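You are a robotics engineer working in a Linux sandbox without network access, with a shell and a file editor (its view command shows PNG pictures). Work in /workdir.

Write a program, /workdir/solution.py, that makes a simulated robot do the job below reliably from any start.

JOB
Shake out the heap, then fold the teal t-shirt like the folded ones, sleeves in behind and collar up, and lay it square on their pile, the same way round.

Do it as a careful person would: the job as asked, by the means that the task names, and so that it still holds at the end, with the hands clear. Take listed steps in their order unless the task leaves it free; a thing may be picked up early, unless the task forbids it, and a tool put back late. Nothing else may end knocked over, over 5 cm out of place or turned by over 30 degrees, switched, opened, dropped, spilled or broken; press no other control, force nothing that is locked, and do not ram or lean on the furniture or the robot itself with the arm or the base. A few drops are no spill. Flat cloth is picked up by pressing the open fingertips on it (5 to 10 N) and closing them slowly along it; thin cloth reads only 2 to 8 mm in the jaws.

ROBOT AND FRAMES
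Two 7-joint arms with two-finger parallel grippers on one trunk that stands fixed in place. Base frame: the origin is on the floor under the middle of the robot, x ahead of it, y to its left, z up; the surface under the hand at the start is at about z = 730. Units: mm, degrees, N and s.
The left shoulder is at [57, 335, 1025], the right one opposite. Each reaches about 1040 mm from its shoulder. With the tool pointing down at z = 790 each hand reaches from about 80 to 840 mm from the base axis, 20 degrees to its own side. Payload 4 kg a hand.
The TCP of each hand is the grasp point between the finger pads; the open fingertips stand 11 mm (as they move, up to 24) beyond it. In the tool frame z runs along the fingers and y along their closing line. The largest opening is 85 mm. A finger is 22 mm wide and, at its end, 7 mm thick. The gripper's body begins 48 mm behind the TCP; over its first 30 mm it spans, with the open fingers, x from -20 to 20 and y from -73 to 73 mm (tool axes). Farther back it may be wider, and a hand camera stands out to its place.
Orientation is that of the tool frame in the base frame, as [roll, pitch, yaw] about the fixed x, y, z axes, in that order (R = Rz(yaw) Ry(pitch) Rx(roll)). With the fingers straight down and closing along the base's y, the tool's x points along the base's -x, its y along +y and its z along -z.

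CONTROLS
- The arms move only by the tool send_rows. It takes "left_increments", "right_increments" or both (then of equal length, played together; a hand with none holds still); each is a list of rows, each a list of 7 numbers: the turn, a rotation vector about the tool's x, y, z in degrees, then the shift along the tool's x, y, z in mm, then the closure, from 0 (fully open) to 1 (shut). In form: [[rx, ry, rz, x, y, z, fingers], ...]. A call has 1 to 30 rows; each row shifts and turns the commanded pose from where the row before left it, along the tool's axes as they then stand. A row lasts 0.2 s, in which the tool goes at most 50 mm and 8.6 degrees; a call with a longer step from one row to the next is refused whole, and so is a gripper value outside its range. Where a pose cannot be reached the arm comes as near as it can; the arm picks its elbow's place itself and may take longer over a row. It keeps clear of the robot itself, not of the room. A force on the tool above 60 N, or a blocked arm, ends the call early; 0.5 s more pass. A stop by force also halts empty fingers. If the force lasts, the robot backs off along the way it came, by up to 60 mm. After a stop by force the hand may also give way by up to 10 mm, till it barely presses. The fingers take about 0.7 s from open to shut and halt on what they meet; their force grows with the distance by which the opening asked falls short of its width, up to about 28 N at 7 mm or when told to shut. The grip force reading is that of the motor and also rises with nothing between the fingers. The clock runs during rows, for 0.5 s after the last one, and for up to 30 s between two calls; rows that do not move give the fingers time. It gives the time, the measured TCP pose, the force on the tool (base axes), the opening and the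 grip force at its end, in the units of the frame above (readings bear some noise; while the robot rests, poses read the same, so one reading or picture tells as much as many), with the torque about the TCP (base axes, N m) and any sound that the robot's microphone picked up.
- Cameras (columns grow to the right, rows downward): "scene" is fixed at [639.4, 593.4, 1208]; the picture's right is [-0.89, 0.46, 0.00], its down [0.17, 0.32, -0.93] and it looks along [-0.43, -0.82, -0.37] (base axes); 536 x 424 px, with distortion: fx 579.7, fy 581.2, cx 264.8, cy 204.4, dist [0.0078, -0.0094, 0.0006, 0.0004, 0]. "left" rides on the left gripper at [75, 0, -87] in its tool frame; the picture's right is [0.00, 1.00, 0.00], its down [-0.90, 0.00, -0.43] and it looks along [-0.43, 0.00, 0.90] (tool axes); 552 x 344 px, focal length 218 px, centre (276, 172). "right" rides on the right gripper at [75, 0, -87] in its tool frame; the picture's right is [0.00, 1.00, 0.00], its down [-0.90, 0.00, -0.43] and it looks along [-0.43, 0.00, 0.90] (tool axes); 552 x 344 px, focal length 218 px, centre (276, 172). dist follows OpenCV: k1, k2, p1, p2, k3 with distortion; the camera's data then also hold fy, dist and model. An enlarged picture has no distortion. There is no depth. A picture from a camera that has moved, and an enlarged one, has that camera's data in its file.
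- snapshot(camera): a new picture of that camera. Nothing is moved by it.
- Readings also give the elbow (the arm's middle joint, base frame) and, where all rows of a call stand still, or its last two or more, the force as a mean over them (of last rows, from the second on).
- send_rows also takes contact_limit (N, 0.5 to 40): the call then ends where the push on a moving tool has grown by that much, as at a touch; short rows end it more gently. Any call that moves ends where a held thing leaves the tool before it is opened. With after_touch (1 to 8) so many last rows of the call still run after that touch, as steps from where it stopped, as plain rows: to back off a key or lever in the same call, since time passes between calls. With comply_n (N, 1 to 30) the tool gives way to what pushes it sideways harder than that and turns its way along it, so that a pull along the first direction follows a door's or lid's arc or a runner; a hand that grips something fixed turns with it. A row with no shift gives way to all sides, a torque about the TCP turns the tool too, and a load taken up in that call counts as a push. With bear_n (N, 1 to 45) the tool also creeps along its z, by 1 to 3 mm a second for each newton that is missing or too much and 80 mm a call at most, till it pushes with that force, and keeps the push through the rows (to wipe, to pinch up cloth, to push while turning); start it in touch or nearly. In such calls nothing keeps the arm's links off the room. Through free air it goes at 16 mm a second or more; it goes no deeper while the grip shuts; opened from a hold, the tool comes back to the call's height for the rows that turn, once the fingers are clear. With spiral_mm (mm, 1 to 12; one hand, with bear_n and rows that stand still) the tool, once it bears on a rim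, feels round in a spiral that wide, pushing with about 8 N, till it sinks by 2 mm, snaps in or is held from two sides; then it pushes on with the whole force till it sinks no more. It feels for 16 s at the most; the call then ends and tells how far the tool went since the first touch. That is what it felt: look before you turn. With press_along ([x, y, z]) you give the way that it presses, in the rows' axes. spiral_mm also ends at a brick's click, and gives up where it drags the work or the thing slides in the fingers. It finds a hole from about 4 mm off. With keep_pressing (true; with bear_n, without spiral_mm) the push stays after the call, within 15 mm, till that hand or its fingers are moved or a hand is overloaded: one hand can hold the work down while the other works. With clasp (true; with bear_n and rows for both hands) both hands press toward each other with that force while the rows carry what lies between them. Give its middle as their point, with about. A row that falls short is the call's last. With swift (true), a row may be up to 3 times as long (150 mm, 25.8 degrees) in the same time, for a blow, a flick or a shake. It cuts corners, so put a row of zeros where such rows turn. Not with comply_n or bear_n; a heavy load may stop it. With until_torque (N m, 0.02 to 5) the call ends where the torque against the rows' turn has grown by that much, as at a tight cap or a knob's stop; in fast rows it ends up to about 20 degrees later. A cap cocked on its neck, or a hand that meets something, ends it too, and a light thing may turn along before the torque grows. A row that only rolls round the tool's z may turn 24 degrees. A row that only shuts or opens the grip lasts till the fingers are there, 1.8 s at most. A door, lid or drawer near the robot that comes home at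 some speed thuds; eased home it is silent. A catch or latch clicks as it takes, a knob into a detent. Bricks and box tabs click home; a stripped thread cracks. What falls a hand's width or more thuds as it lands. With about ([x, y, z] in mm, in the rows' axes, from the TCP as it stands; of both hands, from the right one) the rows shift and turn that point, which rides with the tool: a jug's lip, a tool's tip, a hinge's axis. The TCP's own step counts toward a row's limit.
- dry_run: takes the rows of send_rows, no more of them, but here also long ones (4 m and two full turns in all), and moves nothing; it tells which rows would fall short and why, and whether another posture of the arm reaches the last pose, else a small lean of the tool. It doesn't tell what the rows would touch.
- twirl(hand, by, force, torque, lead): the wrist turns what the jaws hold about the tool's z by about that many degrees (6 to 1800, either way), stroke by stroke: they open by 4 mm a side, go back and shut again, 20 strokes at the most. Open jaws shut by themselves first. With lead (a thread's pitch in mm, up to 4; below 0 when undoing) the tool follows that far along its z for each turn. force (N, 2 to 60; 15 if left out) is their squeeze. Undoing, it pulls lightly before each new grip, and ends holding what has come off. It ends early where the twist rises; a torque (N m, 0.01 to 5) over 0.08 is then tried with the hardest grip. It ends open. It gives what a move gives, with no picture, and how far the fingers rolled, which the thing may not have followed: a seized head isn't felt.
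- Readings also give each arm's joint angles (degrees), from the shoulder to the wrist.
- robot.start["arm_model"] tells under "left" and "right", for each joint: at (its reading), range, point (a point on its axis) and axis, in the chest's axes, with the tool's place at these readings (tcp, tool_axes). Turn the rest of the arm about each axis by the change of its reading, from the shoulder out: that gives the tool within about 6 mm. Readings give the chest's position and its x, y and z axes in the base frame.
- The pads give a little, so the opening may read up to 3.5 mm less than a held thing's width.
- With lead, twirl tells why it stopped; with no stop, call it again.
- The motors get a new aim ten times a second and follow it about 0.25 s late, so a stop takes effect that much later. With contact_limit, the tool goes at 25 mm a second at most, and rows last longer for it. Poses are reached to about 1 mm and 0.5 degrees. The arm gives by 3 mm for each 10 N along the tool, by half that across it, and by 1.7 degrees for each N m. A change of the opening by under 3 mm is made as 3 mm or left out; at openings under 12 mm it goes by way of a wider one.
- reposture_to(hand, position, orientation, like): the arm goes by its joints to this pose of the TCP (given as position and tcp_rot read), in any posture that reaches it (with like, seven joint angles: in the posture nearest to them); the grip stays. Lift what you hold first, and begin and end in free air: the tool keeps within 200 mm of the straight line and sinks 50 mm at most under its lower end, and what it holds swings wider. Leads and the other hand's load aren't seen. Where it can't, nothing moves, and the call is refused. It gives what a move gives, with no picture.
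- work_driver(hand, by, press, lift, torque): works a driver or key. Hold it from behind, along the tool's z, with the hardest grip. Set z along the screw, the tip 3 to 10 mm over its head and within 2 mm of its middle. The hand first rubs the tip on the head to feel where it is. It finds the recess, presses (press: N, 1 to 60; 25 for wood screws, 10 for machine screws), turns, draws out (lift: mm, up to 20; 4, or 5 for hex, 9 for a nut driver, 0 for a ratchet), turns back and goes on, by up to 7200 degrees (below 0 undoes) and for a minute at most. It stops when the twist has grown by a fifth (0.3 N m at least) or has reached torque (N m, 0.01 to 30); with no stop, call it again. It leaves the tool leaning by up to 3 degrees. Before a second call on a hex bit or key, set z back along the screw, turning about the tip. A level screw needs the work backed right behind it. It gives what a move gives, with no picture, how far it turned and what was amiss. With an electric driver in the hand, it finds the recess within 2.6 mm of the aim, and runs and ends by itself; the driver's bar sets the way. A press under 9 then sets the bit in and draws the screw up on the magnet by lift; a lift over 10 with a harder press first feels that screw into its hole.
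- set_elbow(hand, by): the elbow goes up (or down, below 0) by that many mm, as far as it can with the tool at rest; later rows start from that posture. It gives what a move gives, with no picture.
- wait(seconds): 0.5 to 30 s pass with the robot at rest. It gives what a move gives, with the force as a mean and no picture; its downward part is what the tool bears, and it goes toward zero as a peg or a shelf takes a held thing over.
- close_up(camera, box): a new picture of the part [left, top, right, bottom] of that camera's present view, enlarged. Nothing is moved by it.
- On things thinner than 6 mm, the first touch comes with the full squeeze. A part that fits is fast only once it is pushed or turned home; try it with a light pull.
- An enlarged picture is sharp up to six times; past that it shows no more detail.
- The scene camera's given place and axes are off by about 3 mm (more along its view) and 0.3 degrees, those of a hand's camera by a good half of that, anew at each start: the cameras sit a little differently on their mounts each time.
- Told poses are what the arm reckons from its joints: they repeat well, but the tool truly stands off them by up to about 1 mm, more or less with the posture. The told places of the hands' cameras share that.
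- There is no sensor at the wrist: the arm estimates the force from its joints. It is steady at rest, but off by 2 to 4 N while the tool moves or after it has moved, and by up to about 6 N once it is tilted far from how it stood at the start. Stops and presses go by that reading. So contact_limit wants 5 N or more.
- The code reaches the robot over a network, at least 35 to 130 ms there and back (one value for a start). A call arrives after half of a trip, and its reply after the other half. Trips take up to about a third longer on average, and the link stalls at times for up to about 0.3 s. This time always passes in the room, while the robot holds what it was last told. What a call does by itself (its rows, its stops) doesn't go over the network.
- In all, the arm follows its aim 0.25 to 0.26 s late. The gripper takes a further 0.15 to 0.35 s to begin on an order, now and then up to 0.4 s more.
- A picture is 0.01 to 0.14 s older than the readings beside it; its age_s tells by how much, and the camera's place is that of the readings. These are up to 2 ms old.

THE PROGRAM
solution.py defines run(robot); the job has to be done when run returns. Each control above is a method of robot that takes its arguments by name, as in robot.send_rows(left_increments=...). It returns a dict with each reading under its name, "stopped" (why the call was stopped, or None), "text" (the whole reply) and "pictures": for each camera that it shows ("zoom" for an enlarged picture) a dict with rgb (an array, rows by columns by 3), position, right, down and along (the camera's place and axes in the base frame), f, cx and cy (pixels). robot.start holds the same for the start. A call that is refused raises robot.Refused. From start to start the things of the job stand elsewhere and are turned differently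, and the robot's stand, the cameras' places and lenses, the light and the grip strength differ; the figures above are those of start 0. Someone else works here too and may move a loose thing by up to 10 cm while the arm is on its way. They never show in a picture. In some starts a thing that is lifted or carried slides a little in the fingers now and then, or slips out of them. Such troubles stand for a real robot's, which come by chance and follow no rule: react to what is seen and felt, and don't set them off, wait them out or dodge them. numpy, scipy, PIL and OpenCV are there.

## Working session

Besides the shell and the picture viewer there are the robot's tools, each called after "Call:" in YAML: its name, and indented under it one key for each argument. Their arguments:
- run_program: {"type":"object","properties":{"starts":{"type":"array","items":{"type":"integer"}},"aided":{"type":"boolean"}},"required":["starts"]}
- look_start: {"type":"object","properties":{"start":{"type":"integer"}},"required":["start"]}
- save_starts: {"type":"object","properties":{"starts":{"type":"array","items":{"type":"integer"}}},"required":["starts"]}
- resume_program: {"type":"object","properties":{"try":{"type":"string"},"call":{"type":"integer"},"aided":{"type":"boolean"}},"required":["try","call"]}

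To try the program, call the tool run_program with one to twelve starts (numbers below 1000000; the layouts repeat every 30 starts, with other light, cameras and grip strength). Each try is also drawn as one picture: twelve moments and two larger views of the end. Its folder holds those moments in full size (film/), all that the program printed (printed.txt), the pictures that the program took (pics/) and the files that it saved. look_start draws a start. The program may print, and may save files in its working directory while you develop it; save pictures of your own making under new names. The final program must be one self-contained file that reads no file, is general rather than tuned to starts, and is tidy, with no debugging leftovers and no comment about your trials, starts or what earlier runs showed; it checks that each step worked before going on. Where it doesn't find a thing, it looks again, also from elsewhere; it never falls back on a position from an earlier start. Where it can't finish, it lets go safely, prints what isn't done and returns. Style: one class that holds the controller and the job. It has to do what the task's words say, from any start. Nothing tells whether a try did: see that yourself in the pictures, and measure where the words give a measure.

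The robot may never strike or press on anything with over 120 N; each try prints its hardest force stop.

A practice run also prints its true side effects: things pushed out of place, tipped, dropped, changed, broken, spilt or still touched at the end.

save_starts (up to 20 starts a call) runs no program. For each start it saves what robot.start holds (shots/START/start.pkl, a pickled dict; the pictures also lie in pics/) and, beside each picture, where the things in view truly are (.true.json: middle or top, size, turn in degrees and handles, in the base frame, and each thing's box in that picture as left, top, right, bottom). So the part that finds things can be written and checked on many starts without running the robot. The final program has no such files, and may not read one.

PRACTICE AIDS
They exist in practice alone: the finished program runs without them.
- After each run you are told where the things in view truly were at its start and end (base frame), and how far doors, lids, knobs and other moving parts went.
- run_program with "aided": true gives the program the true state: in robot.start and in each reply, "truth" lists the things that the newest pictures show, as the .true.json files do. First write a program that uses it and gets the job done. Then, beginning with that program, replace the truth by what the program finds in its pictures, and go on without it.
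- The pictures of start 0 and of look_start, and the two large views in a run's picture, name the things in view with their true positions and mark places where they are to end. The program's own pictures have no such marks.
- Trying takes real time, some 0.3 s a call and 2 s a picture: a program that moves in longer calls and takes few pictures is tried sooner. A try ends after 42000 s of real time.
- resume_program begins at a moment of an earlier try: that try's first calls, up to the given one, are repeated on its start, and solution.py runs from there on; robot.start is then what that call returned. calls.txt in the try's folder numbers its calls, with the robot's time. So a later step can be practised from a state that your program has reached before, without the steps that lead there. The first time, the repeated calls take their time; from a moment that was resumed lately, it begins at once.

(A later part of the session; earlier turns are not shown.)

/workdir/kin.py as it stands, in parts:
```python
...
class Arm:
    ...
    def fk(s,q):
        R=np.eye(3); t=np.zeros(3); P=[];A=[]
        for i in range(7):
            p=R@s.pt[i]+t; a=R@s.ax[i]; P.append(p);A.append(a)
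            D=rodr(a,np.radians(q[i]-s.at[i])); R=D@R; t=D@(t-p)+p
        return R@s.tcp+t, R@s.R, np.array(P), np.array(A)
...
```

```bash
cd /workdir; cat src/dev.py; cat tmp/e5.py; cut -c1-330 runs/007_start8/log.txt | head -60
```

```text
class Dev(ShirtFolder):
    folder = "."

    def __init__(self, robot):
        import time
        self.t0, self.count, self.truth = time.time(), 0, None
        self.file = open(self.folder + "/log.txt", "a")
        super().__init__(robot)
        for name in ("lay_by_diagonal", "hang_and_trail", "hang_and_lay", "fold_over", "fold_by_hanging", "shake_out", "fold_first_side",
                     "fold_second_side", "fold_in_half", "lay_on_pile", "check_pile", "put_down", "pinch", "lay_by_corners"):
            if hasattr(self, name):
                setattr(self, name, self.traced(name, getattr(self, name)))

    def log(self, *a):
        import time
        print(f"[{time.time() - self.t0:5.0f} c{self.state['clock']:6.1f}]", *a, file=self.file, flush=True)

    def report(self, *a):
        r, v = self.state, lambda x: ",".join(f"{k:.0f}" for k in x)
        self.log(*a, *[f"| {h[0]} {v(r[h + '_position'])} e{v(self.position(h) - self.aim[h][:3])} F{v(r[h + '_wrist_force'])} w{r[h + '_grip_width']} g{r[h + '_finger_force']:.0f} q{v(r[h + '_joint angles'])} el{v(r[h + '_elbow'] - self.joints(h, self.aim[h])[2])}" for h in HANDS])
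        for line in r["text"].split("\n"):
            if line.strip() and not line.startswith(("left_", "right_", "chest", "clock")) and "allow" not in line:
                self.log("     !!", line)

    def go(self, *a, **k):
        super().go(*a, **k)
        self.report("went", a[0])

    def traced(self, name, method):
        def call(*a, **k):
            import re
            self.log(">>", name, re.sub(r"np\.\w+|\.\d+", "", str(a)) if a else "")
            try:
                return method(*a, **k)
            except Exception as error:
                self.log("XX", name, repr(error))
                raise
        return call

    def send(self, *a, **k):
        rows = len(self.queue)
        try:
            super().send(*a, **k)
        finally:
            self.report(f"sent {rows}", *k)

    def look(self, *a, **k):
        super().look(*a, **k)
        self.count += 1
        self.fresh = True
        self.dump()

    def misfit(self, shape):
        gaps, beyond = super().misfit(shape)
        self.log(f"   misfit {np.round(self.placement[0])} {heading(self.placement[1]):.0f} within12 {(np.abs(gaps) < 12).mean():.2f} within25 {(np.abs(gaps) < 25).mean():.2f} max {gaps.max():.0f} beyond {beyond:.0f} up {self.face_up()}")
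        self.dump(self.on_shirt(shape[0]))
        return gaps, beyond

    def grip_near(self, *a):
        place, yaw = super().grip_near(*a)
        for pad in (0.5j * JAW, -0.5j * JAW):
            ends = [tuple(int(v) for v in cell(place + (pad + e) * toward(yaw))[::-1]) for e in (11, -11)]
            cv2.line(self.image, *ends, (0, 0, 255) if a[0] == RIGHT else (255, 80, 0), 2)
        self.write()
        return place, yaw

    def dump(self, points=(), z=TABLE + 3):
        total, weight = 0, 1e-6
        clear = cv2.fillPoly(np.ones((344, 552), np.float32), [FINGERS_IN_VIEW, FINGERS_IN_VIEW * [-1, 1] + [552, 0]], 0)
        for p in self.pictures:
            rays = np.dstack([GRID.real, GRID.imag, np.full(GRID.shape, z)]) - p["position"]
            depth = np.maximum(rays @ p["along"], 1)
            px = np.float32(np.dstack([p[c] - 0.5 + p["f"] * (rays @ p[a]) / depth for c, a in (("cx", "right"), ("cy", "down"))]))
            w = (cv2.remap(clear, px, None, cv2.INTER_LINEAR) > 0.99) * (600 / np.linalg.norm(rays, axis=2)) ** 30
            rgb = cv2.remap(np.float32(p["rgb"]), px, None, cv2.INTER_CUBIC)
            total, weight = total + w[..., None] * rgb * 225 / np.percentile(rgb, 80, axis=(0, 1)), weight + w[..., None]
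        self.image = np.ascontiguousarray(np.clip(total / weight, 0, 255).astype(np.uint8)[:, :, ::-1])
        for row, column in cell(np.asarray(points, complex)).T:
            if 0 <= row < GRID.shape[0] - 1 and 0 <= column < GRID.shape[1] - 1:
                self.image[int(row + 0.5), int(column + 0.5)] = (0, 0, 255)
        self.write()

    def write(self):
        cv2.imwrite(f"{self.folder}/dbg_{self.count:02d}.png", self.image[::-1, ::-1])


def run(robot):
    Dev(robot).work()


class T(Dev):
    def work(s):
        for h in HANDS: s.go(h, s.look_pose(h))
        s.look(); s.find_pile(); s.log(s.pile)
        g = {RIGHT: (640 - 410j, 90), LEFT: (740 + 130j, 90)}
        for h, (p, y) in g.items(): s.go(h, s.pose(h, p, 900, y))
        try: s.pinch(g, 90)
        except RuntimeError as e: s.log(e)
        s.report('after'); s.state = s.robot.wait(seconds=1); s.report('waited')
        s.release(-25); s.send()
        for h in HANDS: s.go(h, s.look_pose(h))
        g = {RIGHT: (290 - 420j, 90), LEFT: (860 + 40j, 90)}
        for h, (p, y) in g.items():
            y, t = s.level_grip(h, p, y); s.go(h, s.pose(h, p, 900, y, t))
        try: s.pinch(g, 90)
        except RuntimeError as e: s.log(e)
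        s.release(); s.send()
        s.state = s.robot.set_elbow(hand=RIGHT, by=100); s.report('elbow')
        s.go(RIGHT, s.aim[RIGHT])
        s.glide({h: s.look_pose(h) for h in HANDS}); s.send()
        for h in HANDS: s.go(h, s.look_pose(h))
        r = s.robot.dry_run(right_increments=[[0, 0, 0, 0, -300, 0, 0]]); s.log({k: v for k, v in r.items() if k != 'pictures'})
        s.go(RIGHT, s.pose(RIGHT, 260 + 200j, 1000, 20)); 
        try: s.go(LEFT, s.pose(LEFT, 720 + 130j, 1000, 20))
        except Exception as e: s.log('refused', e)


def run(robot):
    T(robot).work()
[   26 c   8.2] went left | l 400,150,1340 e0,0,0 F-0,-1,1 w85.3 g0 q16,-0,-11,56,-0,99,1 el2,1,0 | r 431,-160,1075 e-0,0,0 F-0,1,-0 w85.3 g0 q-6,18,-42,85,12,82,144 el34,-59,-7
[   52 c  16.1] went right | l 400,150,1340 e0,0,0 F-0,-1,3 w85.3 g0 q16,-0,-11,56,-0,99,1 el2,1,0 | r 400,-150,1340 e-0,-0,0 F-0,1,-1 w85.3 g0 q18,-1,-9,57,-0,99,1 el-0,-1,-0
[   55 c  16.8] sent 1 | l 400,150,1340 e0,0,0 F-1,-1,2 w85.3 g0 q16,-1,-11,57,-1,98,1 el-1,2,-1 | r 400,-150,1340 e0,0,0 F-0,1,-1 w85.3 g0 q18,-1,-9,57,-1,99,1 el-0,-1,-0
[   57 c  16.8] (np.complex128(320.9616082915733+372.11488323285283j), np.complex128(0.9959242212356547+0.09019393303407051j))
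[   79 c  23.0] went right | l 400,150,1340 e0,0,0 F1,-2,2 w85.3 g0 q16,-1,-11,57,-1,98,1 el-2,2,-1 | r 641,-410,900 e1,0,-0 F-0,1,0 w85.3 g0 q-6,44,4,68,-3,68,100 el2,7,0
[  106 c  29.1] went left | l 740,130,900 e0,0,-0 F0,-0,2 w85.3 g0 q17,62,5,29,-4,84,-105 el-2,-2,10 | r 640,-410,900 e0,-0,-0 F0,0,-0 w85.3 g0 q-6,44,4,68,-3,68,100 el1,7,1
[  106 c  29.1] >> pinch ({'right': ((640-410j), 90), 'left': ((740+130j), 90)}, 90)
[  126 c  33.5] sent 14 | l 739,130,765 e-1,-0,1 F-0,-1,1 w40.0 g0 q6,80,-57,29,56,84,59 el26,73,-35 | r 640,-410,764 e0,0,0 F-0,0,2 w39.2 g0 q-6,54,4,75,-5,51,101 el2,9,1
[  139 c  36.1] sent 8 bear_n | l 740,130,754 e0,0,-11 F-0,-0,4 w0.0 g21 q6,81,-57,29,56,83,60 el28,75,-43 | r 640,-410,754 e0,-0,-10 F-1,-0,4 w0.0 g19 q-6,55,4,75,-4,50,101 el6,9,-4
[  139 c  36.1] XX pinch RuntimeError('the right hand is empty')
[  139 c  36.1] the right hand is empty
[  139 c  36.1] after | l 740,130,754 e0,0,-11 F-0,-0,4 w0.0 g21 q6,81,-57,29,56,83,60 el28,75,-43 | r 640,-410,754 e0,-0,-10 F-1,-0,4 w0.0 g19 q-6,55,4,75,-4,50,101 el6,9,-4
[  148 c  37.6] waited | l 740,130,754 e0,0,-11 F0,-0,4 w0.0 g21 q6,81,-57,29,56,83,60 el28,75,-43 | r 640,-410,754 e0,-0,-10 F-1,-0,4 w0.0 g20 q-6,55,4,75,-4,50,101 el6,9,-4
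[  159 c  39.8] sent 7 | l 714,130,900 e0,0,-1 F-0,-1,1 w40.0 g0 q6,69,-59,30,53,94,59 el34,72,-35 | r 615,-409,898 e0,1,-3 F-0,0,1 w40.0 g0 q-6,41,4,74,-2,65,100 el2,7,0
[  176 c  43.6] went left | l 400,150,1340 e-0,0,0 F-1,-2,1 w40.0 g0 q26,-1,-1,57,-0,99,1 el1,2,-0 | r 615,-409,898 e-0,1,-3 F-1,1,1 w40.0 g0 q-6,41,4,74,-2,65,100 el2,7,0
[  201 c  49.3] went right | l 400,150,1340 e0,0,0 F0,-1,1 w40.0 g0 q26,-1,-1,57,-0,99,1 el2,2,0 | r 400,-150,1340 e-0,0,0 F-0,2,-0 w40.0 g0 q28,-1,0,57,0,99,0 el1,-2,-1
[  235 c  57.1] went right | l 400,150,1340 e0,0,0 F-1,-2,1 w40.0 g0 q27,-1,-1,57,-0,99,1 el2,2,0 | r 289,-419,900 e-1,1,-0 F-0,-1,-1 w40.0 g0 q-22,8,5,130,-6,46,142 el-1,4,0
[  235 c  57.1]      !! the right forearm leant on something, up to 12 N
[  274 c  65.8] went left | l 860,41,900 e0,1,-0 F-0,-1,3 w40.0 g0 q16,67,-1,27,-10,57,-158 el3,5,7 | r 289,-419,900 e-1,1,-0 F-0,-1,-1 w40.0 g0 q-22,8,5,130,-6,46,142 el0,3,0
[  274 c  65.8]      !! the right forearm leant on something, up to 13 N
[  274 c  65.8] >> pinch ({'right': ((290-420j), 90), 'left': ((860+40j), 90)}, 90)
[  294 c  69.7] sent 14 | l 853,47,911 e0,0,0 F-1,-1,5 w39.2 g0 q7,73,-64,26,58,65,5 el31,69,-38 | r 293,-419,899 e0,0,0 F1,1,-0 w40.0 g0 q-22,8,4,130,-6,46,142 el2,3,-0
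[  294 c  69.7]      !! the right forearm leant on something, up to 52 N
[  294 c  69.7]      !! hardest press of base, trunk or arm so far: 45 N
[  294 c  69.7]      !! stops so far: 1
[  294 c  69.7]      !! stopped in row 12 (right hand): the arm was blocked (forearm on something outside); the commanded pose is now the measured one
[  294 c  69.7] XX pinch RuntimeError('stopped in row 12 (right hand): the arm was blocked (forearm on something outside); the commanded pose is now the measured one')
[  294 c  69.7] stopped in row 12 (right hand): the arm was blocked (forearm on something outside); the commanded pose is now the measured one
[  304 c  71.8] sent 6 | l 850,47,896 e-3,-0,-15 F0,-2,1 w52.4 g0 q10,69,-34,27,26,60,-37 el21,46,-14 | r 294,-419,899 e1,0,-0 F0,0,0 w52.9 g0 q-22,8,4,130,-6,46,142 el2,3,-0
[  304 c  71.8]      !! the right forearm leant on something, up to 16 N
[  304 c  71.8]      !! hardest press of base, trunk or arm so far: 45 N
[  304 c  71.8]      !! stops so far: 1
[  309 c  72.6] elbow | l 850,47,896 e-3,-0,-15 F0,-2,1 w52.4 g0 q10,69,-34,27,26,60,-37 el21,46,-14 | r 294,-419,899 e1,0,-0 F0,0,0 w52.9 g0 q-22,8,4,130,-6,46,142 el2,3,-0
[  309 c  72.6]      !! right hand out of reach, approached as far as the arm can: row 1
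[  309 c  72.6]      !! the right forearm leant on something, up to 15 N
[  309 c  72.6]      !! hardest press of base, trunk or arm so far: 45 N
[  309 c  72.6]      !! stops so far: 1
[  312 c  73.4] went right | l 850,46,896 e-3,-1,-15 F0,-2,1 w52.4 g0 q10,69,-34,27,26,60,-37 el21,46,-14 | r 293,-419,899 e0,-0,-0 F0,1,-0 w52.9 g0 q-22,8,4,130,-6,46,142 el0,3,-0
[  312 c  73.4]      !! the right forearm leant on something, up to 15 N
[  312 c  73.4]      !! hardest press of base, trunk or arm so far: 45 N
[  312 c  73.4]      !! stops so far: 1
[  325 c  76.3] sent 7 | l 400,148,1341 e0,-2,1 F1,-1,1 w82.9 g0 q-24,1,-52,55,1,99,-0 el4,2,-0 | r 400,-150,1340 e0,0,-0 F0,1,-1 w82.9 g0 q-85,-16,-72,55,-32,107,24 el-15,126,-18
[  325 c  76.3]      !! hardest press of base, trunk or arm so far: 45 N
[  325 c  76.3]      !! stops so far: 1
[  338 c  79.6] went left | l 400,150,1340 e0,-0,0 F0,-1,2 w82.9 g0 q-24,1,-52,56,0,99,1 el2,1,-0 | r 401,-150,1340 e1,-0,0 F0,0,-1 w82.9 g0 q-85,-16,-71,55,-32,106,24 el-16,125,-18
[  338 c  79.6]      !! hardest press of base, trunk or arm so far: 45 N
[  338 c  79.6]      !! stops so far: 1
[  365 c  85.3] went right | l 400,150,1340 e0,0,0 F-1,-2,2 w82.9 g0 q-24,1,-52,56,0,99,1 el2,1,-0 | r 400,-150,1340 e-0,-0,-0 F0,-0,-1 w82.9 g0 q18,-1,-9,57,-1,99,1 el1,-1,-0
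[  365 c  85.3]      !! hardest press of base, trunk or arm so far: 45 N
[  365 c  85.3]      !! stops so far: 1
[  366 c  85.3] {'stopped': None, 'text': 'every row is in reach', 'every row is in reach': ''}
[  379 c  88.8] went right | l 400,150,1340 e0,0,0 F-1,-2,2 w82.9 g0 q-24,1,-52,56,0,99,1 el2,1,-0 | r 260,200,999 e-0,0,-1 F0,0,0 w82.9 g0 q72,37,4,62,-3,81,-48 el-4,1,4
[  379 c  88.8]      !! hardest press of base, trunk or arm so far: 45 N
[  379 c  88.8]      !! stops so far: 1
[  379 c  88.8] refused it found no way there; nothing moved
```

```bash
cd /workdir/sim; ls; wc -l *.py; cat robot.py; cat go.py
```

```text
cloth.py
free.py
go.py
heaps
jit.py
piles.json
robot.py
t1.py
t2.py
x1.py
x2.py
  262 cloth.py
   47 free.py
   15 go.py
  175 jit.py
  258 robot.py
   21 t1.py
   15 t2.py
   55 x1.py
   17 x2.py
  865 total
import pickle, json, sys, os, time, numpy as np, cv2
from scipy.spatial.transform import Rotation as Rot
sys.path.insert(0,'/workdir')
from kin import Arm
from cloth import Cloth, outline
HANDS=('left','right'); TICK=0.02
class Refused(Exception): pass
PILES={int(k):v for k,v in json.load(open('/workdir/sim/piles.json')).items()}; PILES[9]=[480,520,-20]
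ext=lambda w:24.5-13.5*(w/85)**2.5
BOX=np.array([[0,1,3],[0,3,2],[4,6,7],[4,7,5],[0,4,5],[0,5,1],[2,3,7],[2,7,6],[0,2,6],[0,6,4],[1,5,7],[1,7,3]])
def box(p,R,x,y,z): return np.array([[a,b,c] for a in x for b in y for c in z])@R.T+p
def limb(a,b,r):
    z=(b-a)/np.linalg.norm(b-a); x=np.cross(z,[.3,.5,.8]); x/=np.linalg.norm(x)
    return box(a,np.stack([x,np.cross(z,x),z],1),(-r,r),(-r,r),(0,np.linalg.norm(b-a)))
def segdist(a,b,c,d):
    t=np.linspace(0,1,9)[:,None]; return np.linalg.norm((a+t*(b-a))[:,None]-(c+t*(d-c))[None],axis=2).min()
def emblem(im,u,v):
    for r,col,o in((69,(250,190,50),0),(58,(240,130,50),2),(40,(205,60,70),8),(20,(215,205,205),16)): cv2.circle(im,(u,v+o),r,col,-1)
    for k in range(-80,80,18): cv2.rectangle(im,(u+k,v-112),(u+k+9,v-90),(190,190,195),-1)
class Robot:
    Refused=Refused
    def __init__(s,n,layers=None,cloth=None,slip=0.,shove=False,heap=True,out=None):
        s.rs=rs=np.random.RandomState(n); s.n=n; s.out=out; s.layers=layers; s.slip=slip; s.shove=shove
        st=pickle.load(open(f'/workdir/shots/{n%30}/start.pkl','rb')); s.arm={h:Arm(h) for h in HANDS}
        s.q={h:np.array(st[h+'_joint angles']) for h in HANDS}; s.p={}; s.R={}
        for h in HANDS:
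            s.q[h]=s.arm[h].ik(s.q[h],np.array(st[h+'_position']),Rot.from_euler('xyz',st[h+'_tcp_rot'],degrees=True).as_matrix())[0]
            s.p[h],s.R[h]=s.arm[h].fk(s.q[h])[:2]
        s.w={h:85. for h in HANDS}; s.g={h:0. for h in HANDS}; s.hold={h:None for h in HANDS}; s.push={h:0. for h in HANDS}; s.tried={h:False for h in HANDS}
        s.t=0; s.awake=0; s.quiet=0; s.warn=[]; s.film=[]; s.calls=0
        s.c=c=Cloth(**(cloth or {})); s.pile=np.array(PILES[n%30],float); c.set_pile(s.pile[:2],s.pile[2])
        s.tex=[np.full((800,800,3),(46,88,88),np.uint8) for _ in range(2)]; emblem(s.tex[0],400,400+35)
        s.ptex=np.zeros((400,400,3),np.uint8); o=np.array([(0,-179),(136,-179),(136,143),(84,161),(70,173),(40,156),(0,150)])
        cv2.fillPoly(s.ptex,[np.vstack([o,o[::-1]*[-1,1]])+200],(78,50,112)); emblem(s.ptex,200,200-65)
        s.cast={h:np.array([1+rs.uniform(-.08,.2),1,1+rs.uniform(-.15,.08)])*rs.uniform(.8,1.2) for h in HANDS}
        s.err={h:(rs.randn(3)*1.0,Rot.from_rotvec(rs.randn(3)*0.1,degrees=True).as_matrix()) for h in HANDS}
        if heap: s.make_heap()
        s.start=s.reply(); s.start['arm_model']=st['arm_model']; s.start['pictures']={}
    def make_heap(s):
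        c=s.c; rs=s.rs; f=f'/workdir/sim/heaps/{s.n%24}.npy'
        if not os.path.exists(f):
            r=np.random.RandomState(s.n%24); R=Rot.from_euler('xz',[180*r.randint(2),r.uniform(0,360)],degrees=True)
            k=r.randint(len(c.uv)); c.set(R.apply(np.c_[c.uv-c.uv[k],np.zeros(len(c.uv))])+[500,0,1600]); c.set_pile([5000,0],0); c.pin([k])
            for _ in range(150): c.advance(24,c.x[[k]])
            ph=r.uniform(0,6)
            for t in np.linspace(0,1,130): c.advance(24,np.array([[500+90*t*np.cos(ph+9*t),90*t*np.sin(ph+9*t),1600-770*t]]))
            c.pin([])
            for _ in range(80): c.advance(24)
            os.makedirs(os.path.dirname(f),exist_ok=True); np.save(f,c.x); c.set_pile(s.pile[:2],s.pile[2])
        x=np.load(f); x[:,:2]-=x[:,:2].mean(0); x=Rot.from_euler('z',rs.uniform(0,6.3)).apply(x)+[440,10,0]; c.set(x); s.quiet=99
    def lay_flat(s,centre,angle,face_up):
        c=s.c; a=np.radians(angle); v=np.array([np.cos(a),np.sin(a)]); u=np.array([v[1],-v[0]])*(1 if face_up else -1)
        c.set(np.c_[centre+c.uv[:,:1]*u+c.uv[:,1:]*v,np.full(len(c.uv),732.)])
    def where(s,uv):
        c=s.c; k=np.argsort(np.linalg.norm(c.uv-uv,axis=1))[:4]; A=np.c_[c.uv[k]-uv,np.ones(4)]
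        return np.linalg.lstsq(A,c.x[k],rcond=None)[0][2]
    def hits(s,p):
        c=s.c; x=c.x; a,b,d=(x[c.T[:,i],:2]-p[:2] for i in range(3)); cr=lambda u,v:u[:,0]*v[:,1]-u[:,1]*v[:,0]
        w=np.stack([cr(b,d),cr(d,a),cr(a,b)],1); w/=w.sum(1,keepdims=True)+1e-9; k=np.where((w>=0).all(1))[0]
        z=(x[c.T[k],2]*w[k]).sum(1); uv=(c.uv[c.T[k]]*w[k][...,None]).sum(1); o=np.argsort(-z); return z[o],uv[o]
    def ground(s,p):
        a=np.radians(s.pile[2]); d=p[:2]-s.pile[:2]
        return 768. if abs(d@[np.cos(a),np.sin(a)])<176 and abs(d@[-np.sin(a),np.cos(a)])<139 else 730.
    def tips(s,h,p,R): return [p+R@[0,k*(s.w[h]/2+3.5),ext(s.w[h])] for k in(-1,1)]
    def depth(s,h,p,R):
        if p[2]>850: return -99.
        if s.hold[h]: return max(s.ground(t)+s.hold[h]['floor']-t[2] for t in s.tips(h,p,R))
        return max(s.ground(t)+min(16,2.2*(s.hits(t)[0]<t[2]+60).sum())-t[2] for t in s.tips(h,p,R))
    def repin(s): s.c.pin(np.concatenate([g['idx'] for g in s.hold.values() if g]+[np.zeros(0,int)]))
    def grab(s,h):
        c=s.c; p,R,w=s.p[h],s.R[h],s.w[h]; tips=s.tips(h,p,R); m=(tips[0]+tips[1])/2; s.tried[h]=True
        if s.push[h]<1.0 and m[2]<s.ground(m)+25: s.note(f'{h} closes without pressing')
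        if abs(tips[0][2]-tips[1][2])>4: s.note(f'{h} tips not level {tips[0][2]-tips[1][2]:.0f}')
        y=R[:,1]*[1,1,0]; y/=np.linalg.norm(y); F=np.stack([np.cross(y,[0,0,1]),y,[0,0,1]],1); L=(c.x-m)@F
        ok=(np.abs(L[:,0])<14)&(np.abs(L[:,1])<w/2+8)&(L[:,2]<70)&(L[:,2]>(-22 if s.push[h]>=1 else 0))
        if s.layers:
            uv=np.vstack([s.hits(t)[1][:s.layers] for t in(m,*tips)])
            ok&=np.linalg.norm(c.uv[:,None]-uv[None],axis=2).min(1)<w/2+22 if len(uv) else False
        if not any(len(s.hits(t)[0]) for t in (m*.3+tips[0]*.7,m*.3+tips[1]*.7,*tips)): ok[:]=False
        for g in s.hold.values():
            if g: ok[g['idx']]=False
        idx=np.where(ok)[0]
        if len(idx):
            n=max(1,len(s.hits(m)[0])); s.hold[h]=dict(idx=idx,L=L[idx],F=R.T@F,w0=w,end=min(4+1.5*n,14.),floor=min(2.2*n,9),base=s.ground(m)-m[2]+2); s.repin()
            if s.out: print(f'      ({h} took uv',sorted({tuple(int(a) for a in (v/40).round()*40) for v in c.uv[idx]})[:6],')')
    def targets(s):
        out=[]
        for h,g in s.hold.items():
            if not g: continue
            L=g['L'].copy(); half=g['w0']/2+4; t=np.clip((g['w0']-s.w[h])/(g['w0']-g['end']),0,1); k=1-t*(1-6.5/half)
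            a=np.abs(L[:,1]); y=np.sign(L[:,1])*(np.minimum(a,half)*k+np.maximum(a-half,0)); up=np.maximum(half-a,0)*np.sqrt(1-k*k)*.85
            hgt=L[:,2]-g['base']; L[:,1]=y+np.sign(L[:,1])*t*np.minimum(hgt,20)*.35; L[:,2]+=up-t*np.maximum(hgt-14,0)*.4
            p,R=s.p[h],s.R[h]; out.append(p+R[:,2]*ext(s.w[h])+L@(R@g['F']).T)
        return np.vstack(out) if out else None
    def tick(s,goal):
        c=s.c; k=0; x=c.x; lo,hi=x.min(0)-60,x.max(0)+60
        for h in HANDS:
            if h in goal:
                p,R=goal[h]; s.p[h]=s.p[h]+(p-s.p[h])*.2; s.R[h]=R
            want=85*(1-s.g[h]); g=s.hold[h]; want=max(want,g['end'] if g else 0); d=np.clip(want-s.w[h],-120*TICK,120*TICK)
            if d<-.05 and not g and not s.tried[h] and s.p[h][2]<s.ground(s.p[h])+50 and s.depth(h,s.p[h],s.R[h])>-4: s.grab(h)
            if d>.05 or s.p[h][2]>830: s.tried[h]=False
            s.w[h]+=d
            if g and d>0 and s.w[h]>g['end']+(7 if s.push[h]<1 else g['w0']-g['end']-2): s.hold[h]=None; s.repin(); s.quiet=0
            if g and s.slip and s.p[h][2]>900 and s.rs.rand()<s.slip*TICK: s.hold[h]=None; s.repin(); s.quiet=0; s.tried[h]=True; s.lost=True; s.note(h+' SLIP')
            if (s.p[h]>lo-[80,80,300]).all() and (s.p[h]<hi+[80,80,0]).all():
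                z=s.R[h][:,2]; c.CA[k,:3]=s.p[h]-z*75-c.Z0; c.CB[k,:3]=-z*220; c.CR[k]=40; k+=1
        c.N[5]=k
        if any(s.hold.values()): s.quiet=0
        if s.quiet<25:
            v=c.advance(27,s.targets()); s.awake+=TICK
            s.quiet=s.quiet+1 if v<40 or np.abs(c.x-x).mean()<0.04 else s.quiet+0.15
        s.t+=TICK
        if s.out and s.quiet<25 and int(s.t/TICK)%30==0: s.frame()
    def note(s,m):
        m=f'{s.t:.0f}s {m}'; s.warn.append(m)
        if s.out: print('   !!',m)
    def force(s,h):
        f=s.c.force(s.hold[h]['idx'])*.6 if s.hold[h] else np.zeros(3); return f+[0,0,s.push[h]]
    def reply(s,stopped=None):
        r=dict(stopped=stopped,text='clock',clock=round(s.t,1),pictures={})
        for h,a in s.arm.items():
            P=a.fk(s.q[h])[2]; r[h+'_position']=s.p[h].round(1).tolist(); r[h+'_tcp_rot']=Rot.from_matrix(s.R[h]).as_euler('xyz',degrees=True).round(1).tolist()
            r[h+'_wrist_force']=(s.force(h)+s.rs.randn(3)*1.2).round(1).tolist(); r[h+'_grip_width']=round(s.w[h],1); r[h+'_finger_force']=20. if s.hold[h] else 0.
            r[h+'_joint angles']=s.q[h].round(1).tolist(); r[h+'_elbow']=P[3].round(1).tolist()
        return r
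    def check(s,seen):
        body={}
        def say(key,m):
            if key not in seen: seen.add(key); s.note(m)
        for h in HANDS:
            p,R,P,_=s.arm[h].fk(s.q[h]); z=R[:,2]; cam=p+R@[75,0,-95]
            body[h]=[(P[1],P[3],48,'upper'),(P[3],P[5],48,'fore'),(P[5],p-z*110,45,'wrist'),(p-z*70+R[:,1]*35,p-z*70-R[:,1]*35,28,'grip'),(p-z*50,p+z*15,14+s.w[h]/2,'finger'),(cam+R[:,1]*35,cam-R[:,1]*35,22,'cam')]
            for a,b,r,name in body[h]:
                if min(a[1],b[1])-r<-495 or max(a[0],b[0])+r>1000: say(h+'wall',f'{h} {name} WALL {a.round()} {b.round()}')
                if name!='finger' and min(a[2]-s.ground(a),b[2]-s.ground(b))-r<0: say(h+'table',f'{h} {name} TABLE {a.round()} {b.round()}')
                if segdist(a,b,np.array([570,-115,1800.]),np.array([570,300,1800.]))<r+30: say(h+'lamp',f'{h} {name} LAMP')
            for a,b,r,name in body[h][2:]:
                if segdist(a,b,P[1]*[1,1,0]+[0,0,760],P[1])<r+52 or segdist(a,b,np.array([40,0,760.]),np.array([40,0,1800.]))<r+30: say(h+'base',f'{h} {name} BASE')
        for a,b,r,n1 in body['left']:
            for c,d,q,n2 in body['right']:
                if np.linalg.norm(a+b-c-d)<900 and segdist(a,b,c,d)<r+q+10: say('self',f'SELF left {n1} right {n2} {segdist(a,b,c,d)-r-q:.0f} at {s.p["left"].round()} {s.p["right"].round()}')
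    def send_rows(s,left_increments=None,right_increments=None,swift=False,bear_n=None,contact_limit=None,**other):
        assert not other and not(swift and bear_n),other
        rows={h:r for h,r in(('left',left_increments),('right',right_increments)) if r}; n={len(r) for r in rows.values()}; assert len(n)==1; n=n.pop(); assert n<=30
        m=3 if swift else 1
        for r in sum(rows.values(),[]):
            if np.linalg.norm(r[3:6])>50*m or np.linalg.norm(r[:3])>(24 if np.hypot(r[0],r[1])<.01 and not swift else 8.6*m) or not 0<=r[6]<=1: raise Refused(str(r))
        s.calls+=1
        if s.shove and s.rs.rand()<.15 and not any(s.hold.values()) and s.t<20:
            s.shove=False; d=s.rs.uniform(-70,70,2); s.c.set(s.c.x+[*d,0]); s.note(f'SHOVE {d.round()}')
        cmd={h:(s.p[h].copy(),s.R[h].copy()) for h in rows}; creep={h:0. for h in rows}; seen=set(); stopped=None; s.lost=False
        f0={h:s.force(h) for h in rows}; goal={}; late={h:[s.g[h]]*12 for h in rows}
        for i in range(n+1):
            nxt={}; ticks=10 if i<n else 32
            for h in rows:
                p,R=cmd[h]; r=rows[h][i] if i<n else [0]*6+[rows[h][-1][6] if not stopped else late[h][-1]]
                pt,Rt=p+R@r[3:6],R@Rot.from_rotvec(r[:3],degrees=True).as_matrix(); q0=s.q[h]
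                s.q[h],e,er,P=s.arm[h].ik(q0,pt,Rt,14); nxt[h]=(pt,Rt,r)
                if e>3 or er>1.5:
                    if h+'short' not in seen: seen.add(h+'short'); s.note(f'{h} SHORT {e:.0f} {er:.0f} at {pt.round()} q {s.q[h].round()}')
                    pt,Rt=s.arm[h].fk(s.q[h])[:2]
                nxt[h]+=(pt,Rt); ticks=max(ticks,int(np.abs(s.q[h]-q0).max()/(130 if swift else 70)/TICK))
                if contact_limit: ticks=max(ticks,int(np.linalg.norm(r[3:6])/25/TICK))
            s.check(seen); a0={h:goal.get(h,(s.p[h],s.R[h])) if i==0 else last[h] for h in rows}; last={h:nxt[h][3:] for h in rows}
            rv={h:Rot.from_matrix(a0[h][1].T@last[h][1]).as_rotvec() for h in rows}
            for k in range(ticks):
                u=(k+1)/ticks
                for h in rows:
                    R=a0[h][1]@cv2.Rodrigues(rv[h]*u)[0]; p=a0[h][0]+(last[h][0]-a0[h][0])*u+R[:,2]*creep[h]; d=s.depth(h,p,R)
                    s.push[h]=max(0,d*3.3); goal[h]=(p+[0,0,max(d,0)],R)
                    if bear_n: creep[h]=min(80,creep[h]+(bear_n-s.push[h])*2*TICK)
                    late[h].append(nxt[h][2][6]); s.g[h]=late[h].pop(0)
                s.tick(goal)
                if not stopped:
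                    if s.lost: stopped='what was held has left the hand'
                    elif max(s.push.values())>60: stopped='force'; s.note(f'FORCE {s.push}')
                    elif contact_limit and k%3==0 and any(np.linalg.norm(s.force(h)-f0[h])>contact_limit for h in rows): stopped='contact'
                    if stopped: break
            if max(s.push.values())>25 and 'push' not in seen: seen.add('push'); s.note(f'push {s.push}')
            if stopped:
                for h in rows: s.q[h]=s.arm[h].ik(s.q[h],*goal[h],8)[0]
                for _ in range(30): s.tick(goal)
                break
            cmd={h:nxt[h][:2] for h in rows}
        for h in rows:
            s.p[h]=goal[h][0]; s.push[h]=min(s.push[h],10)
        return s.reply(stopped)
    def wait(s,seconds):
        for _ in range(int(seconds/TICK)): s.tick({})
        return s.reply()
    def set_elbow(s,hand,by):
        a=s.arm[hand]; q=s.q[hand]; z0=a.fk(q)[2][3,2]
        for _ in range(120):
            p,R,P,J=a.jac(q); nl=np.linalg.svd(J)[2][-1]; dz=a.fk(q+nl)[2][3,2]-P[3,2]
            if abs(dz)<.1 or abs(P[3,2]-z0)>abs(by): break
            q=a.ik(q+nl*np.sign(dz*by),s.p[hand],s.R[hand],4)[0]
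        s.q[hand]=q; return s.wait(1.5)
    def scene(s,skip=None):
        c=s.c; V=[c.x]; col=[]; a=np.radians(s.pile[2])
        def add(v,k): V.append(v); col.append(k)
        for h in HANDS:
            p,R,P,_=s.arm[h].fk(s.q[h]); p,R=s.p[h],s.R[h]; w=s.w[h]/2; e=ext(s.w[h])
            for k in(-1,1):
                add(box(p,R,(-11,11),(k*w,k*(w+7)),(e-40,e)),(30,30,30)); add(box(p,R,(-16,16),(k*(w+2),k*(w+30)),(-70,e-40)),(25,25,25))
            if h!=skip: add(box(p,R,(-35,35),(-40,40),(-140,-50)),(25,25,25)); add(box(p,R,(50,95),(-45,45),(-115,-88)),(190,190,190)); add(limb(p-R[:,2]*140,P[5],38),(170,170,170))
            add(limb(P[5],P[3],38),(170,170,170)); add(limb(P[3],P[1],40),(170,170,170)); add(limb(P[1]*[1,1,0]+[0,0,750],P[1],42),(170,170,170))
        add(box(np.zeros(3),np.eye(3),(-50,180),(-480,480),(725,755)),(30,28,28))
        T=np.vstack([c.T]+[BOX+len(c.uv)+8*i for i in range(len(col))])
        return np.vstack(V),T,np.array(col,float)
    def render(s,cam,w,h,skip=None):
        c=s.c; V,T,col=s.scene(skip); I,B,Z=c.raster(V,T,cam,w,h); f4=lambda v:np.asarray(v,'f4')
        ray=f4(cam['along'])+f4((np.arange(w)+.5-cam['cx'])/cam['f'])[None,:,None]*f4(cam['right'])+f4((np.arange(h)+.5-cam['cy'])/cam['f'])[:,None,None]*f4(cam['down'])
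        def plane(z):
            t=(z-cam['position'][2])/np.minimum(ray[...,2],-1e-3); return f4(cam['position'][0]+t*ray[...,0]),f4(cam['position'][1]+t*ray[...,1]),t
        x,y,far=plane(730); im=np.empty((h,w,3),'f4'); im[:]=(150,147,143); im*=(1.05+(y-300)/4000).clip(.7,1.2)[...,None]
        im[(x>1003)|(y<-495)]=(135,128,115); im[(x<1003)&(y>800)]=(55,85,65); a=np.radians(s.pile[2])
        for z in(740,749,758,766):
            x,y,t=plane(z); x-=s.pile[0]; y-=s.pile[1]
            g=cv2.remap(s.ptex,f4(200-x*np.sin(a)+y*np.cos(a)),f4(200+x*np.cos(a)+y*np.sin(a)-(14 if z<750 else 0)),cv2.INTER_NEAREST); m=g[...,2]>0
            im[m]=g[m] if z>750 else(40,40,42); far=np.where(m,t,far)
        nt=len(c.T); vis=(I>=0)&(Z*(far+3)>1); m=vis&(I<nt); k=c.T[I[m]]; b=B[m][...,None]; c.f['normals']()
        n=(c.NR[k,:3]*b).sum(1); uv=((c.uv[k]*b).sum(1)+400).astype(int); x=c.x; fn=np.cross(x[c.T[:,1]]-x[c.T[:,0]],x[c.T[:,2]]-x[c.T[:,0]])
        front=(fn[I[m]]*ray[m]).sum(1)<0
        im[m]=np.where(front[:,None],s.tex[0][uv[:,1],uv[:,0]],s.tex[1][uv[:,1],uv[:,0]])*(0.5+0.55*np.abs(n@[.25,.35,.9]))[:,None]
        m2=vis&~m; im[m2]=col[(I[m2]-nt)//12]*(0.8+0.04*((I[m2]-nt)%12//2))[:,None]
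        d=f4(np.minimum(np.where(m,1/(Z+1e-9),far),3000)); im*=(1-np.clip((d-cv2.GaussianBlur(d,(0,0),w/250))/14,0,.4))[...,None]
        return im
    def camera(s,h):
        p,R=s.p[h],s.R[h]; return dict(position=p+R@[75,0,-87],right=R[:,1].copy(),down=R@[-.9028,0,-.43],along=R@[-.43,0,.9028],f=217.5,cx=276.,cy=172.)
    def shoot(s,h,cam,over):
        dp,dR=s.err[h]; true=dict(position=cam['position']+dp,**{k:dR@cam[k] for k in('right','down','along')},**{k:cam[k]*over for k in('f','cx','cy')})
        im=cv2.resize(s.render(true,552*over,344*over,h),(552,344),interpolation=cv2.INTER_AREA); im=cv2.GaussianBlur(im,(0,0),.5)
        cam['rgb']=(im*s.cast[h]+s.rs.randn(344,552,1)*2).clip(0,255).astype('u1'); s.wait(.12); return cam
    def snapshot(s,camera): return dict(pictures={camera:s.shoot(camera,s.camera(camera),2)})
    def close_up(s,camera,box):
        cam=s.camera(camera); k=min(552/(box[2]-box[0]),344/(box[3]-box[1])); cam.update(f=cam['f']*k,cx=(276-box[0])*k,cy=(172-box[1])*k)
        return dict(pictures={'zoom':s.shoot(camera,cam,1)})
    def view(s,pos,at,f,w,h):
        a=np.array(at,float)-pos; a/=np.linalg.norm(a); r=np.cross(a,[0.02,0,1]); r/=np.linalg.norm(r)
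        return (s.render(dict(position=np.array(pos,float),along=a,right=r,down=np.cross(a,r),f=f,cx=w/2,cy=h/2),w,h)*1.3).clip(0,255).astype('u1')[:,:,::-1].copy()
    def frame(s):
        im=s.view([1900,-700,1700],[480,70,960],380,240,210); cv2.putText(im,f'{s.t:.1f}',(2,12),0,.4,(0,255,255),1); s.film.append(im)
    def judge(s):
        c=s.c; x=c.x; a=np.radians(s.pile[2]); U=np.array([[np.cos(a),np.sin(a)],[-np.sin(a),np.cos(a)]]); L=(x[:,:2]-s.pile[:2])@U.T
        lo,hi=L.min(0),L.max(0); neck=(s.where([0,240])[:2]-s.pile[:2])@U.T; edges=np.array([lo[0]+179,hi[0]-173,lo[1]+136,hi[1]-136])
        z,uv=s.hits(s.where([0,35])); c.f['normals'](); front=(np.abs(c.uv[:,0])<110)&(c.uv[:,1]>-30); up=c.NR[front,2].mean()
        top=np.mean([np.linalg.norm(s.hits(x[k]+1e-3)[1][:1]-c.uv[k])<15 for k in np.where(front&(np.arange(len(x))>=c.nb))[0]])
        m=np.zeros((600,600),'u1')
        for t in c.T: cv2.fillConvexPoly(m,(L[t]+300).astype('i4'),1)
        side=lambda k:np.array([np.where(r)[0][[0,-1]] for r in k if r.any()] or [[0,0]])
        e=side(m[int(lo[1])+330:int(hi[1])+270])[:,0]; f=side(m.T[int(lo[0])+325:int(hi[0])+255]); wob=max(np.ptp(e),*np.ptp(f,axis=0))
        ok=np.abs(edges).max()<22 and abs(edges[1]-edges[0])<22 and abs(edges[3]-edges[2])<22 and abs(neck[1])<20 and neck[0]>100 and up>.9 and top>.97 and wob<=20 and not any(s.hold.values())
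        return dict(ok=bool(ok),edges=edges.round().tolist(),neck=neck.round().tolist(),up=round(float(up),2),top=round(float(top),2),wob=int(wob),zmax=int(x[:,2].max()),t=int(s.t),awake=int(s.awake),calls=s.calls)
    def save_film(s,name,first=0,last=None,cols=8,step=1):
        f=s.film[first:last:step]; f=f+[f[0]*0]*(-len(f)%cols); cv2.imwrite(name,np.vstack([np.hstack(f[i:i+cols]) for i in range(0,len(f),cols)]))
if __name__=='__main__':
    for n in range(int(sys.argv[1]),24,2): Robot(n)
import sys, os, shutil, time, traceback
os.environ['OMP_NUM_THREADS']=os.environ['OPENBLAS_NUM_THREADS']='1'
from robot import *
cv2.setNumThreads(1)
G={}; exec(compile(open('/workdir/src/main.py').read(),'/workdir/src/main.py','exec'),G); exec(compile(open('/workdir/src/dev.py').read(),'dev','exec'),G)
def episode(n,film=False,prep=None,**kw):
    d=f'/workdir/tmp/sim/{n}'; shutil.rmtree(d,ignore_errors=True); os.makedirs(d); G['Dev'].folder=d
    r=Robot(n,out=film or None,**kw); s=G['Dev'](r); t=time.time(); note=r.note; r.note=lambda m:(s.log('   ##',m),r.warn.append(m))
    try: (prep or (lambda r,s:s.work()))(r,s)
    except Exception: traceback.print_exc()
    print(n,r.judge(),f'{time.time()-t:.0f}s',[w[:60] for w in r.warn][:6],flush=True)
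    if film: r.save_film(d+'/film.png')
    return r,s
if __name__=='__main__':
    for n in eval(sys.argv[1]): episode(n,**eval(sys.argv[2] if len(sys.argv)>2 else '{}'))
```

View /workdir/runs/007_start3/film.png

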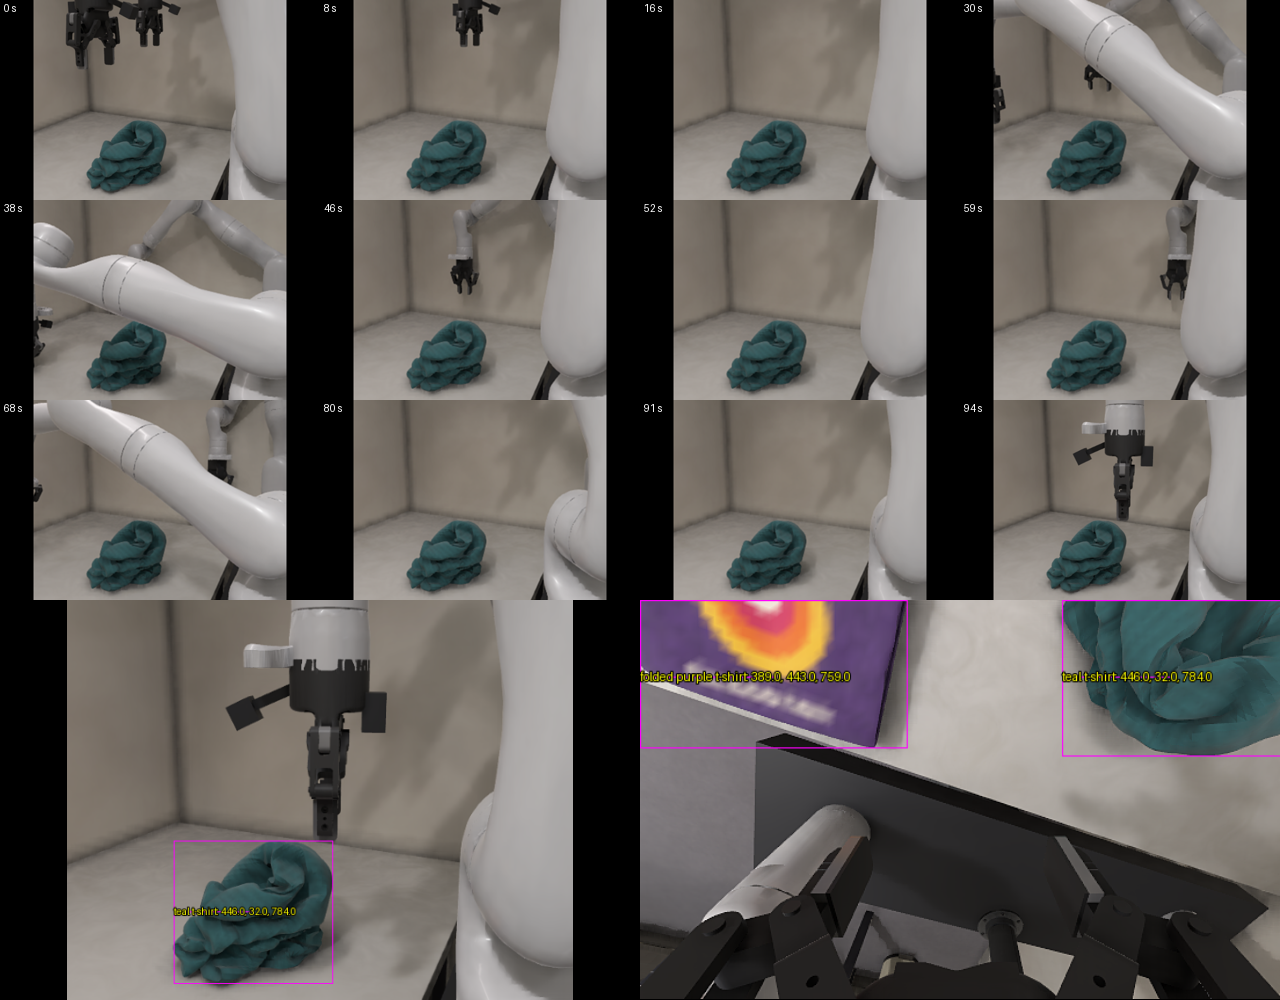

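```bash
cd /workdir; cat runs/007_start3/printed.txt | cut -c1-400 | tail -20; ls runs/007_start3/film runs/007_start3/pics; cat kin.py
```

```text
runs/007_start3/film:
00_0s.png
01_8s.png
02_16s.png
03_30s.png
04_38s.png
05_46s.png
06_52s.png
07_59s.png
08_68s.png
09_80s.png
10_91s.png
11_94s.png

runs/007_start3/pics:
000_left.json
000_left.png
000_right.json
000_right.png
000_scene.json
000_scene.png
006_left.json
006_left.png
007_right.json
007_right.png
import numpy as np, pickle
from scipy.spatial.transform import Rotation as Rot
M=pickle.load(open('/workdir/shots/0/start.pkl','rb'))['arm_model']
CH=np.array([0,0,1024.8])
def rodr(a,t):
    K=np.array([[0,-a[2],a[1]],[a[2],0,-a[0]],[-a[1],a[0],0]])
    return np.eye(3)+np.sin(t)*K+(1-np.cos(t))*K@K
class Arm:
    def __init__(s,h):
        m=M[h]; s.h=h
        s.at=np.array(m['at']); s.rng=np.array(m['range']); s.pt=np.array(m['point'])+CH
        s.ax=np.array(m['axis']); s.ax/=np.linalg.norm(s.ax,axis=1)[:,None]
        s.tcp=np.array(m['tcp'])+CH; s.R=Rot.from_matrix(np.array(m['tool_axes']).T).as_matrix()
    def fk(s,q):
        R=np.eye(3); t=np.zeros(3); P=[];A=[]
        for i in range(7):
            p=R@s.pt[i]+t; a=R@s.ax[i]; P.append(p);A.append(a)
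            D=rodr(a,np.radians(q[i]-s.at[i])); R=D@R; t=D@(t-p)+p
        return R@s.tcp+t, R@s.R, np.array(P), np.array(A)
    def jac(s,q):
        p,R,P,A=s.fk(q)
        return p,R,P,np.vstack([np.cross(A,p-P).T/300,A.T])
    def ik(s,q,pt,Rt,it=30,qref=None,k=0.0):
        q=np.array(q,float)
        for n in range(it):
            p,R,P,J=s.jac(q)
            e=np.r_[(pt-p)/300,Rot.from_matrix(Rt@R.T).as_rotvec()]
            free=np.ones(7,bool)
            for _ in range(3):
                Jf=J*free
                Ji=Jf.T@np.linalg.inv(Jf@Jf.T+1e-4*np.eye(6))
                dq=Ji@e
                if qref is not None and n<it-4: dq+=(np.eye(7)-Ji@Jf)@(k*np.radians(qref-q)*free)
                dq=np.degrees(dq); dq*=min(1,10/max(1e-9,np.abs(dq).max()))
                bad=((q+dq<s.rng[:,0])&(q<=s.rng[:,0]+1e-6))|((q+dq>s.rng[:,1])&(q>=s.rng[:,1]-1e-6))
                if not bad.any(): break
                free&=~bad
            q=np.clip(q+dq,s.rng[:,0],s.rng[:,1])
            if qref is None and np.abs(e).max()<1e-4: break
        p,R,P,A=s.fk(q)
        return q,np.linalg.norm(pt-p),np.degrees(np.linalg.norm(Rot.from_matrix(Rt@R.T).as_rotvec())),P
if __name__=='__main__':
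    for i in range(30):
        s=pickle.load(open(f'/workdir/shots/{i}/start.pkl','rb'))
        a=Arm('right'); p,R,P,A=a.fk(s['right_joint angles'])
        print(i,s['right_joint angles'],s['right_position'],np.round(p-s['right_position'],1),s['right_elbow'],s['left_joint angles'][6])
```

```bash
cd /workdir; python3 -c "
from kin import *
a=Arm('right')
for q in ([-23,8,4,130,-6,46,142],[-6,54,4,75,-4,51,101],[-23,10,4,131,-7,44,143]):
    p,R,P,A=a.fk(q); print(p.round(),P[3].round(),P[5].round(),P[6].round())
"
cat sim/free.py | head -60; cat runs/006_start0/log.txt | cut -c1-200 | head -40; ls runs/006_start0/pics runs/006_start0
```

```text
[ 293. -422.  900.] [ 112. -358. 1441.] [ 302. -450. 1208.] [ 297. -435. 1041.]
[ 640. -412.  765.] [ 398. -371. 1272.] [ 640. -411. 1074.] [ 640. -411.  907.]
[ 291. -418.  887.] [ 126. -364. 1439.] [ 304. -450. 1195.] [ 297. -433. 1028.]
# cloth experiments with free-flying grippers (no arm limits)
from robot import *
exec(open('/workdir/src/a_base.py').read())
class Free(Robot):
    def scene(s,skip=None):
        c=s.c; V=[c.x]; col=[]
        for h in HANDS:
            p,R=s.p[h],s.R[h]; w=s.w[h]/2; e=ext(s.w[h])
            for k in(-1,1): V.append(box(p,R,(-11,11),(k*w,k*(w+7)),(e-70,e))); col.append((30,30,30))
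            V.append(box(p,R,(-25,25),(-35,35),(-140,-46))); col.append((60,60,60))
        return np.vstack(V),np.vstack([c.T]+[BOX+len(c.uv)+8*i for i in range(len(col))]),np.array(col,float)
    def frame(s):
        im=s.view([1500,-500,1600],[480,150,780],400,320,220); cv2.putText(im,f'{s.t:.1f}',(2,12),0,.4,(0,255,255),1); s.film.append(im)
    def top(s): return s.view([480,150,2300],[500,150,730],620,480,300)
    def run(s,f,T):
        "f(t) -> list of (x,y,z,yaw,tx,ty) for both hands"
        for t in np.linspace(0,1,int(T/TICK)):
            s.tick({h:(np.array(q[:3],float),(Rot.from_rotvec([q[5],-q[4],0],degrees=True)*Rot.from_euler('xz',[180,q[3]],degrees=True)).as_matrix()) for h,q in zip(HANDS,f(t))})
    def go(s,Q,T,ease=True):
        A=s.Q; Q=np.array(Q,float); s.run(lambda t:A+(Q-A)*((1-np.cos(np.pi*t))/2 if ease else t),T); s.Q=Q
    def pinch(s,pts,yaw,jaw=45,floor=730):
        s.Q=np.array([[*p,floor+27,yaw,0,0] for p in pts],float)
        for h,q in zip(HANDS,s.Q): s.p[h]=q[:3].copy(); s.w[h]=jaw; s.g[h]=1-jaw/85; s.push[h]=8; s.tried[h]=False
        s.go(s.Q,.06)
        for w in np.linspace(jaw,0,8):
            for h in HANDS: s.g[h]=1-w/85
            s.go(s.Q,.1)
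        for h in HANDS: s.push[h]=0
    def release(s):
        s.go(s.Q,.3)
        for h in HANDS: s.g[h]=.5
        s.go(s.Q,.4); s.go(s.Q+[0,0,150,0,0,0],.5)
        for h in HANDS: s.p[h]=np.array([0,0,1500.])
        s.wait(1)
    def at(s,u,v): return s.where(np.array([u,v],float))[:2]
    def fold(s,P,T,h=.6,jaw=45,tilt=0,zend=45,time=2.):
        P,T=np.array(P),np.array(T); d=unit(T[0]-P[0]); s.pinch(P,heading(d)+90,jaw); y=s.Q[0,3]
        f=lambda t:[[*(p+(q-p)*(1-np.cos(np.pi*t))/2),757+(zend-27)*t+np.sin(np.pi*t)*h*np.linalg.norm(q-p)/2,y,*(-d*tilt*t)] for p,q in zip(P,T)]
        s.run(f,time); s.Q=np.array(f(1)); s.release()
def strip(n,collar=90,**kw):
    r=Free(n,heap=False,out=None,**kw); r.lay_flat(np.array([430,-110-40*np.sign(-collar)]),collar,False)
    for sg in(1,-1):
        a,b=r.at(sg*220,-345),r.at(sg*322,108); x2=430+np.sign(a[0]-430)*143; m=lambda p:np.array([2*x2-p[0],p[1]])
        r.fold([a,b],[m(a),m(b)],jaw=36)
    return r
def sheet(ims,name,cols):
    ims=ims+[ims[0]*0]*(-len(ims)%cols); cv2.imwrite(name,np.vstack([np.hstack(ims[i:i+cols]) for i in range(0,len(ims),cols)]))
runs/006_start0:
calls.txt
dbg_01_heap.png
dbg_02_laid.png
dbg_03_laid.png
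dbg_04_laid.png
dbg_05_diag.png
film
film.png
pics
printed.txt
solution.py

runs/006_start0/pics:
000_left.json
000_left.png
000_right.json
000_right.png
000_scene.json
000_scene.png
002_left.json
002_left.png
003_right.json
003_right.png
015_left.json
015_left.png
016_scene.json
016_scene.png
019_left.json
019_left.png
030_left.json
030_left.png
031_scene.json
031_scene.png
034_left.json
034_left.png
045_left.json
045_left.png
046_scene.json
046_scene.png
048_left.json
048_left.png
058_scene.json
058_scene.png
063_left.json
063_left.png
064_right.json
064_right.png
065_zoom.json
065_zoom.png
066_zoom.json
066_zoom.pngcat: runs/006_start0/log.txt: No such file or directory
```

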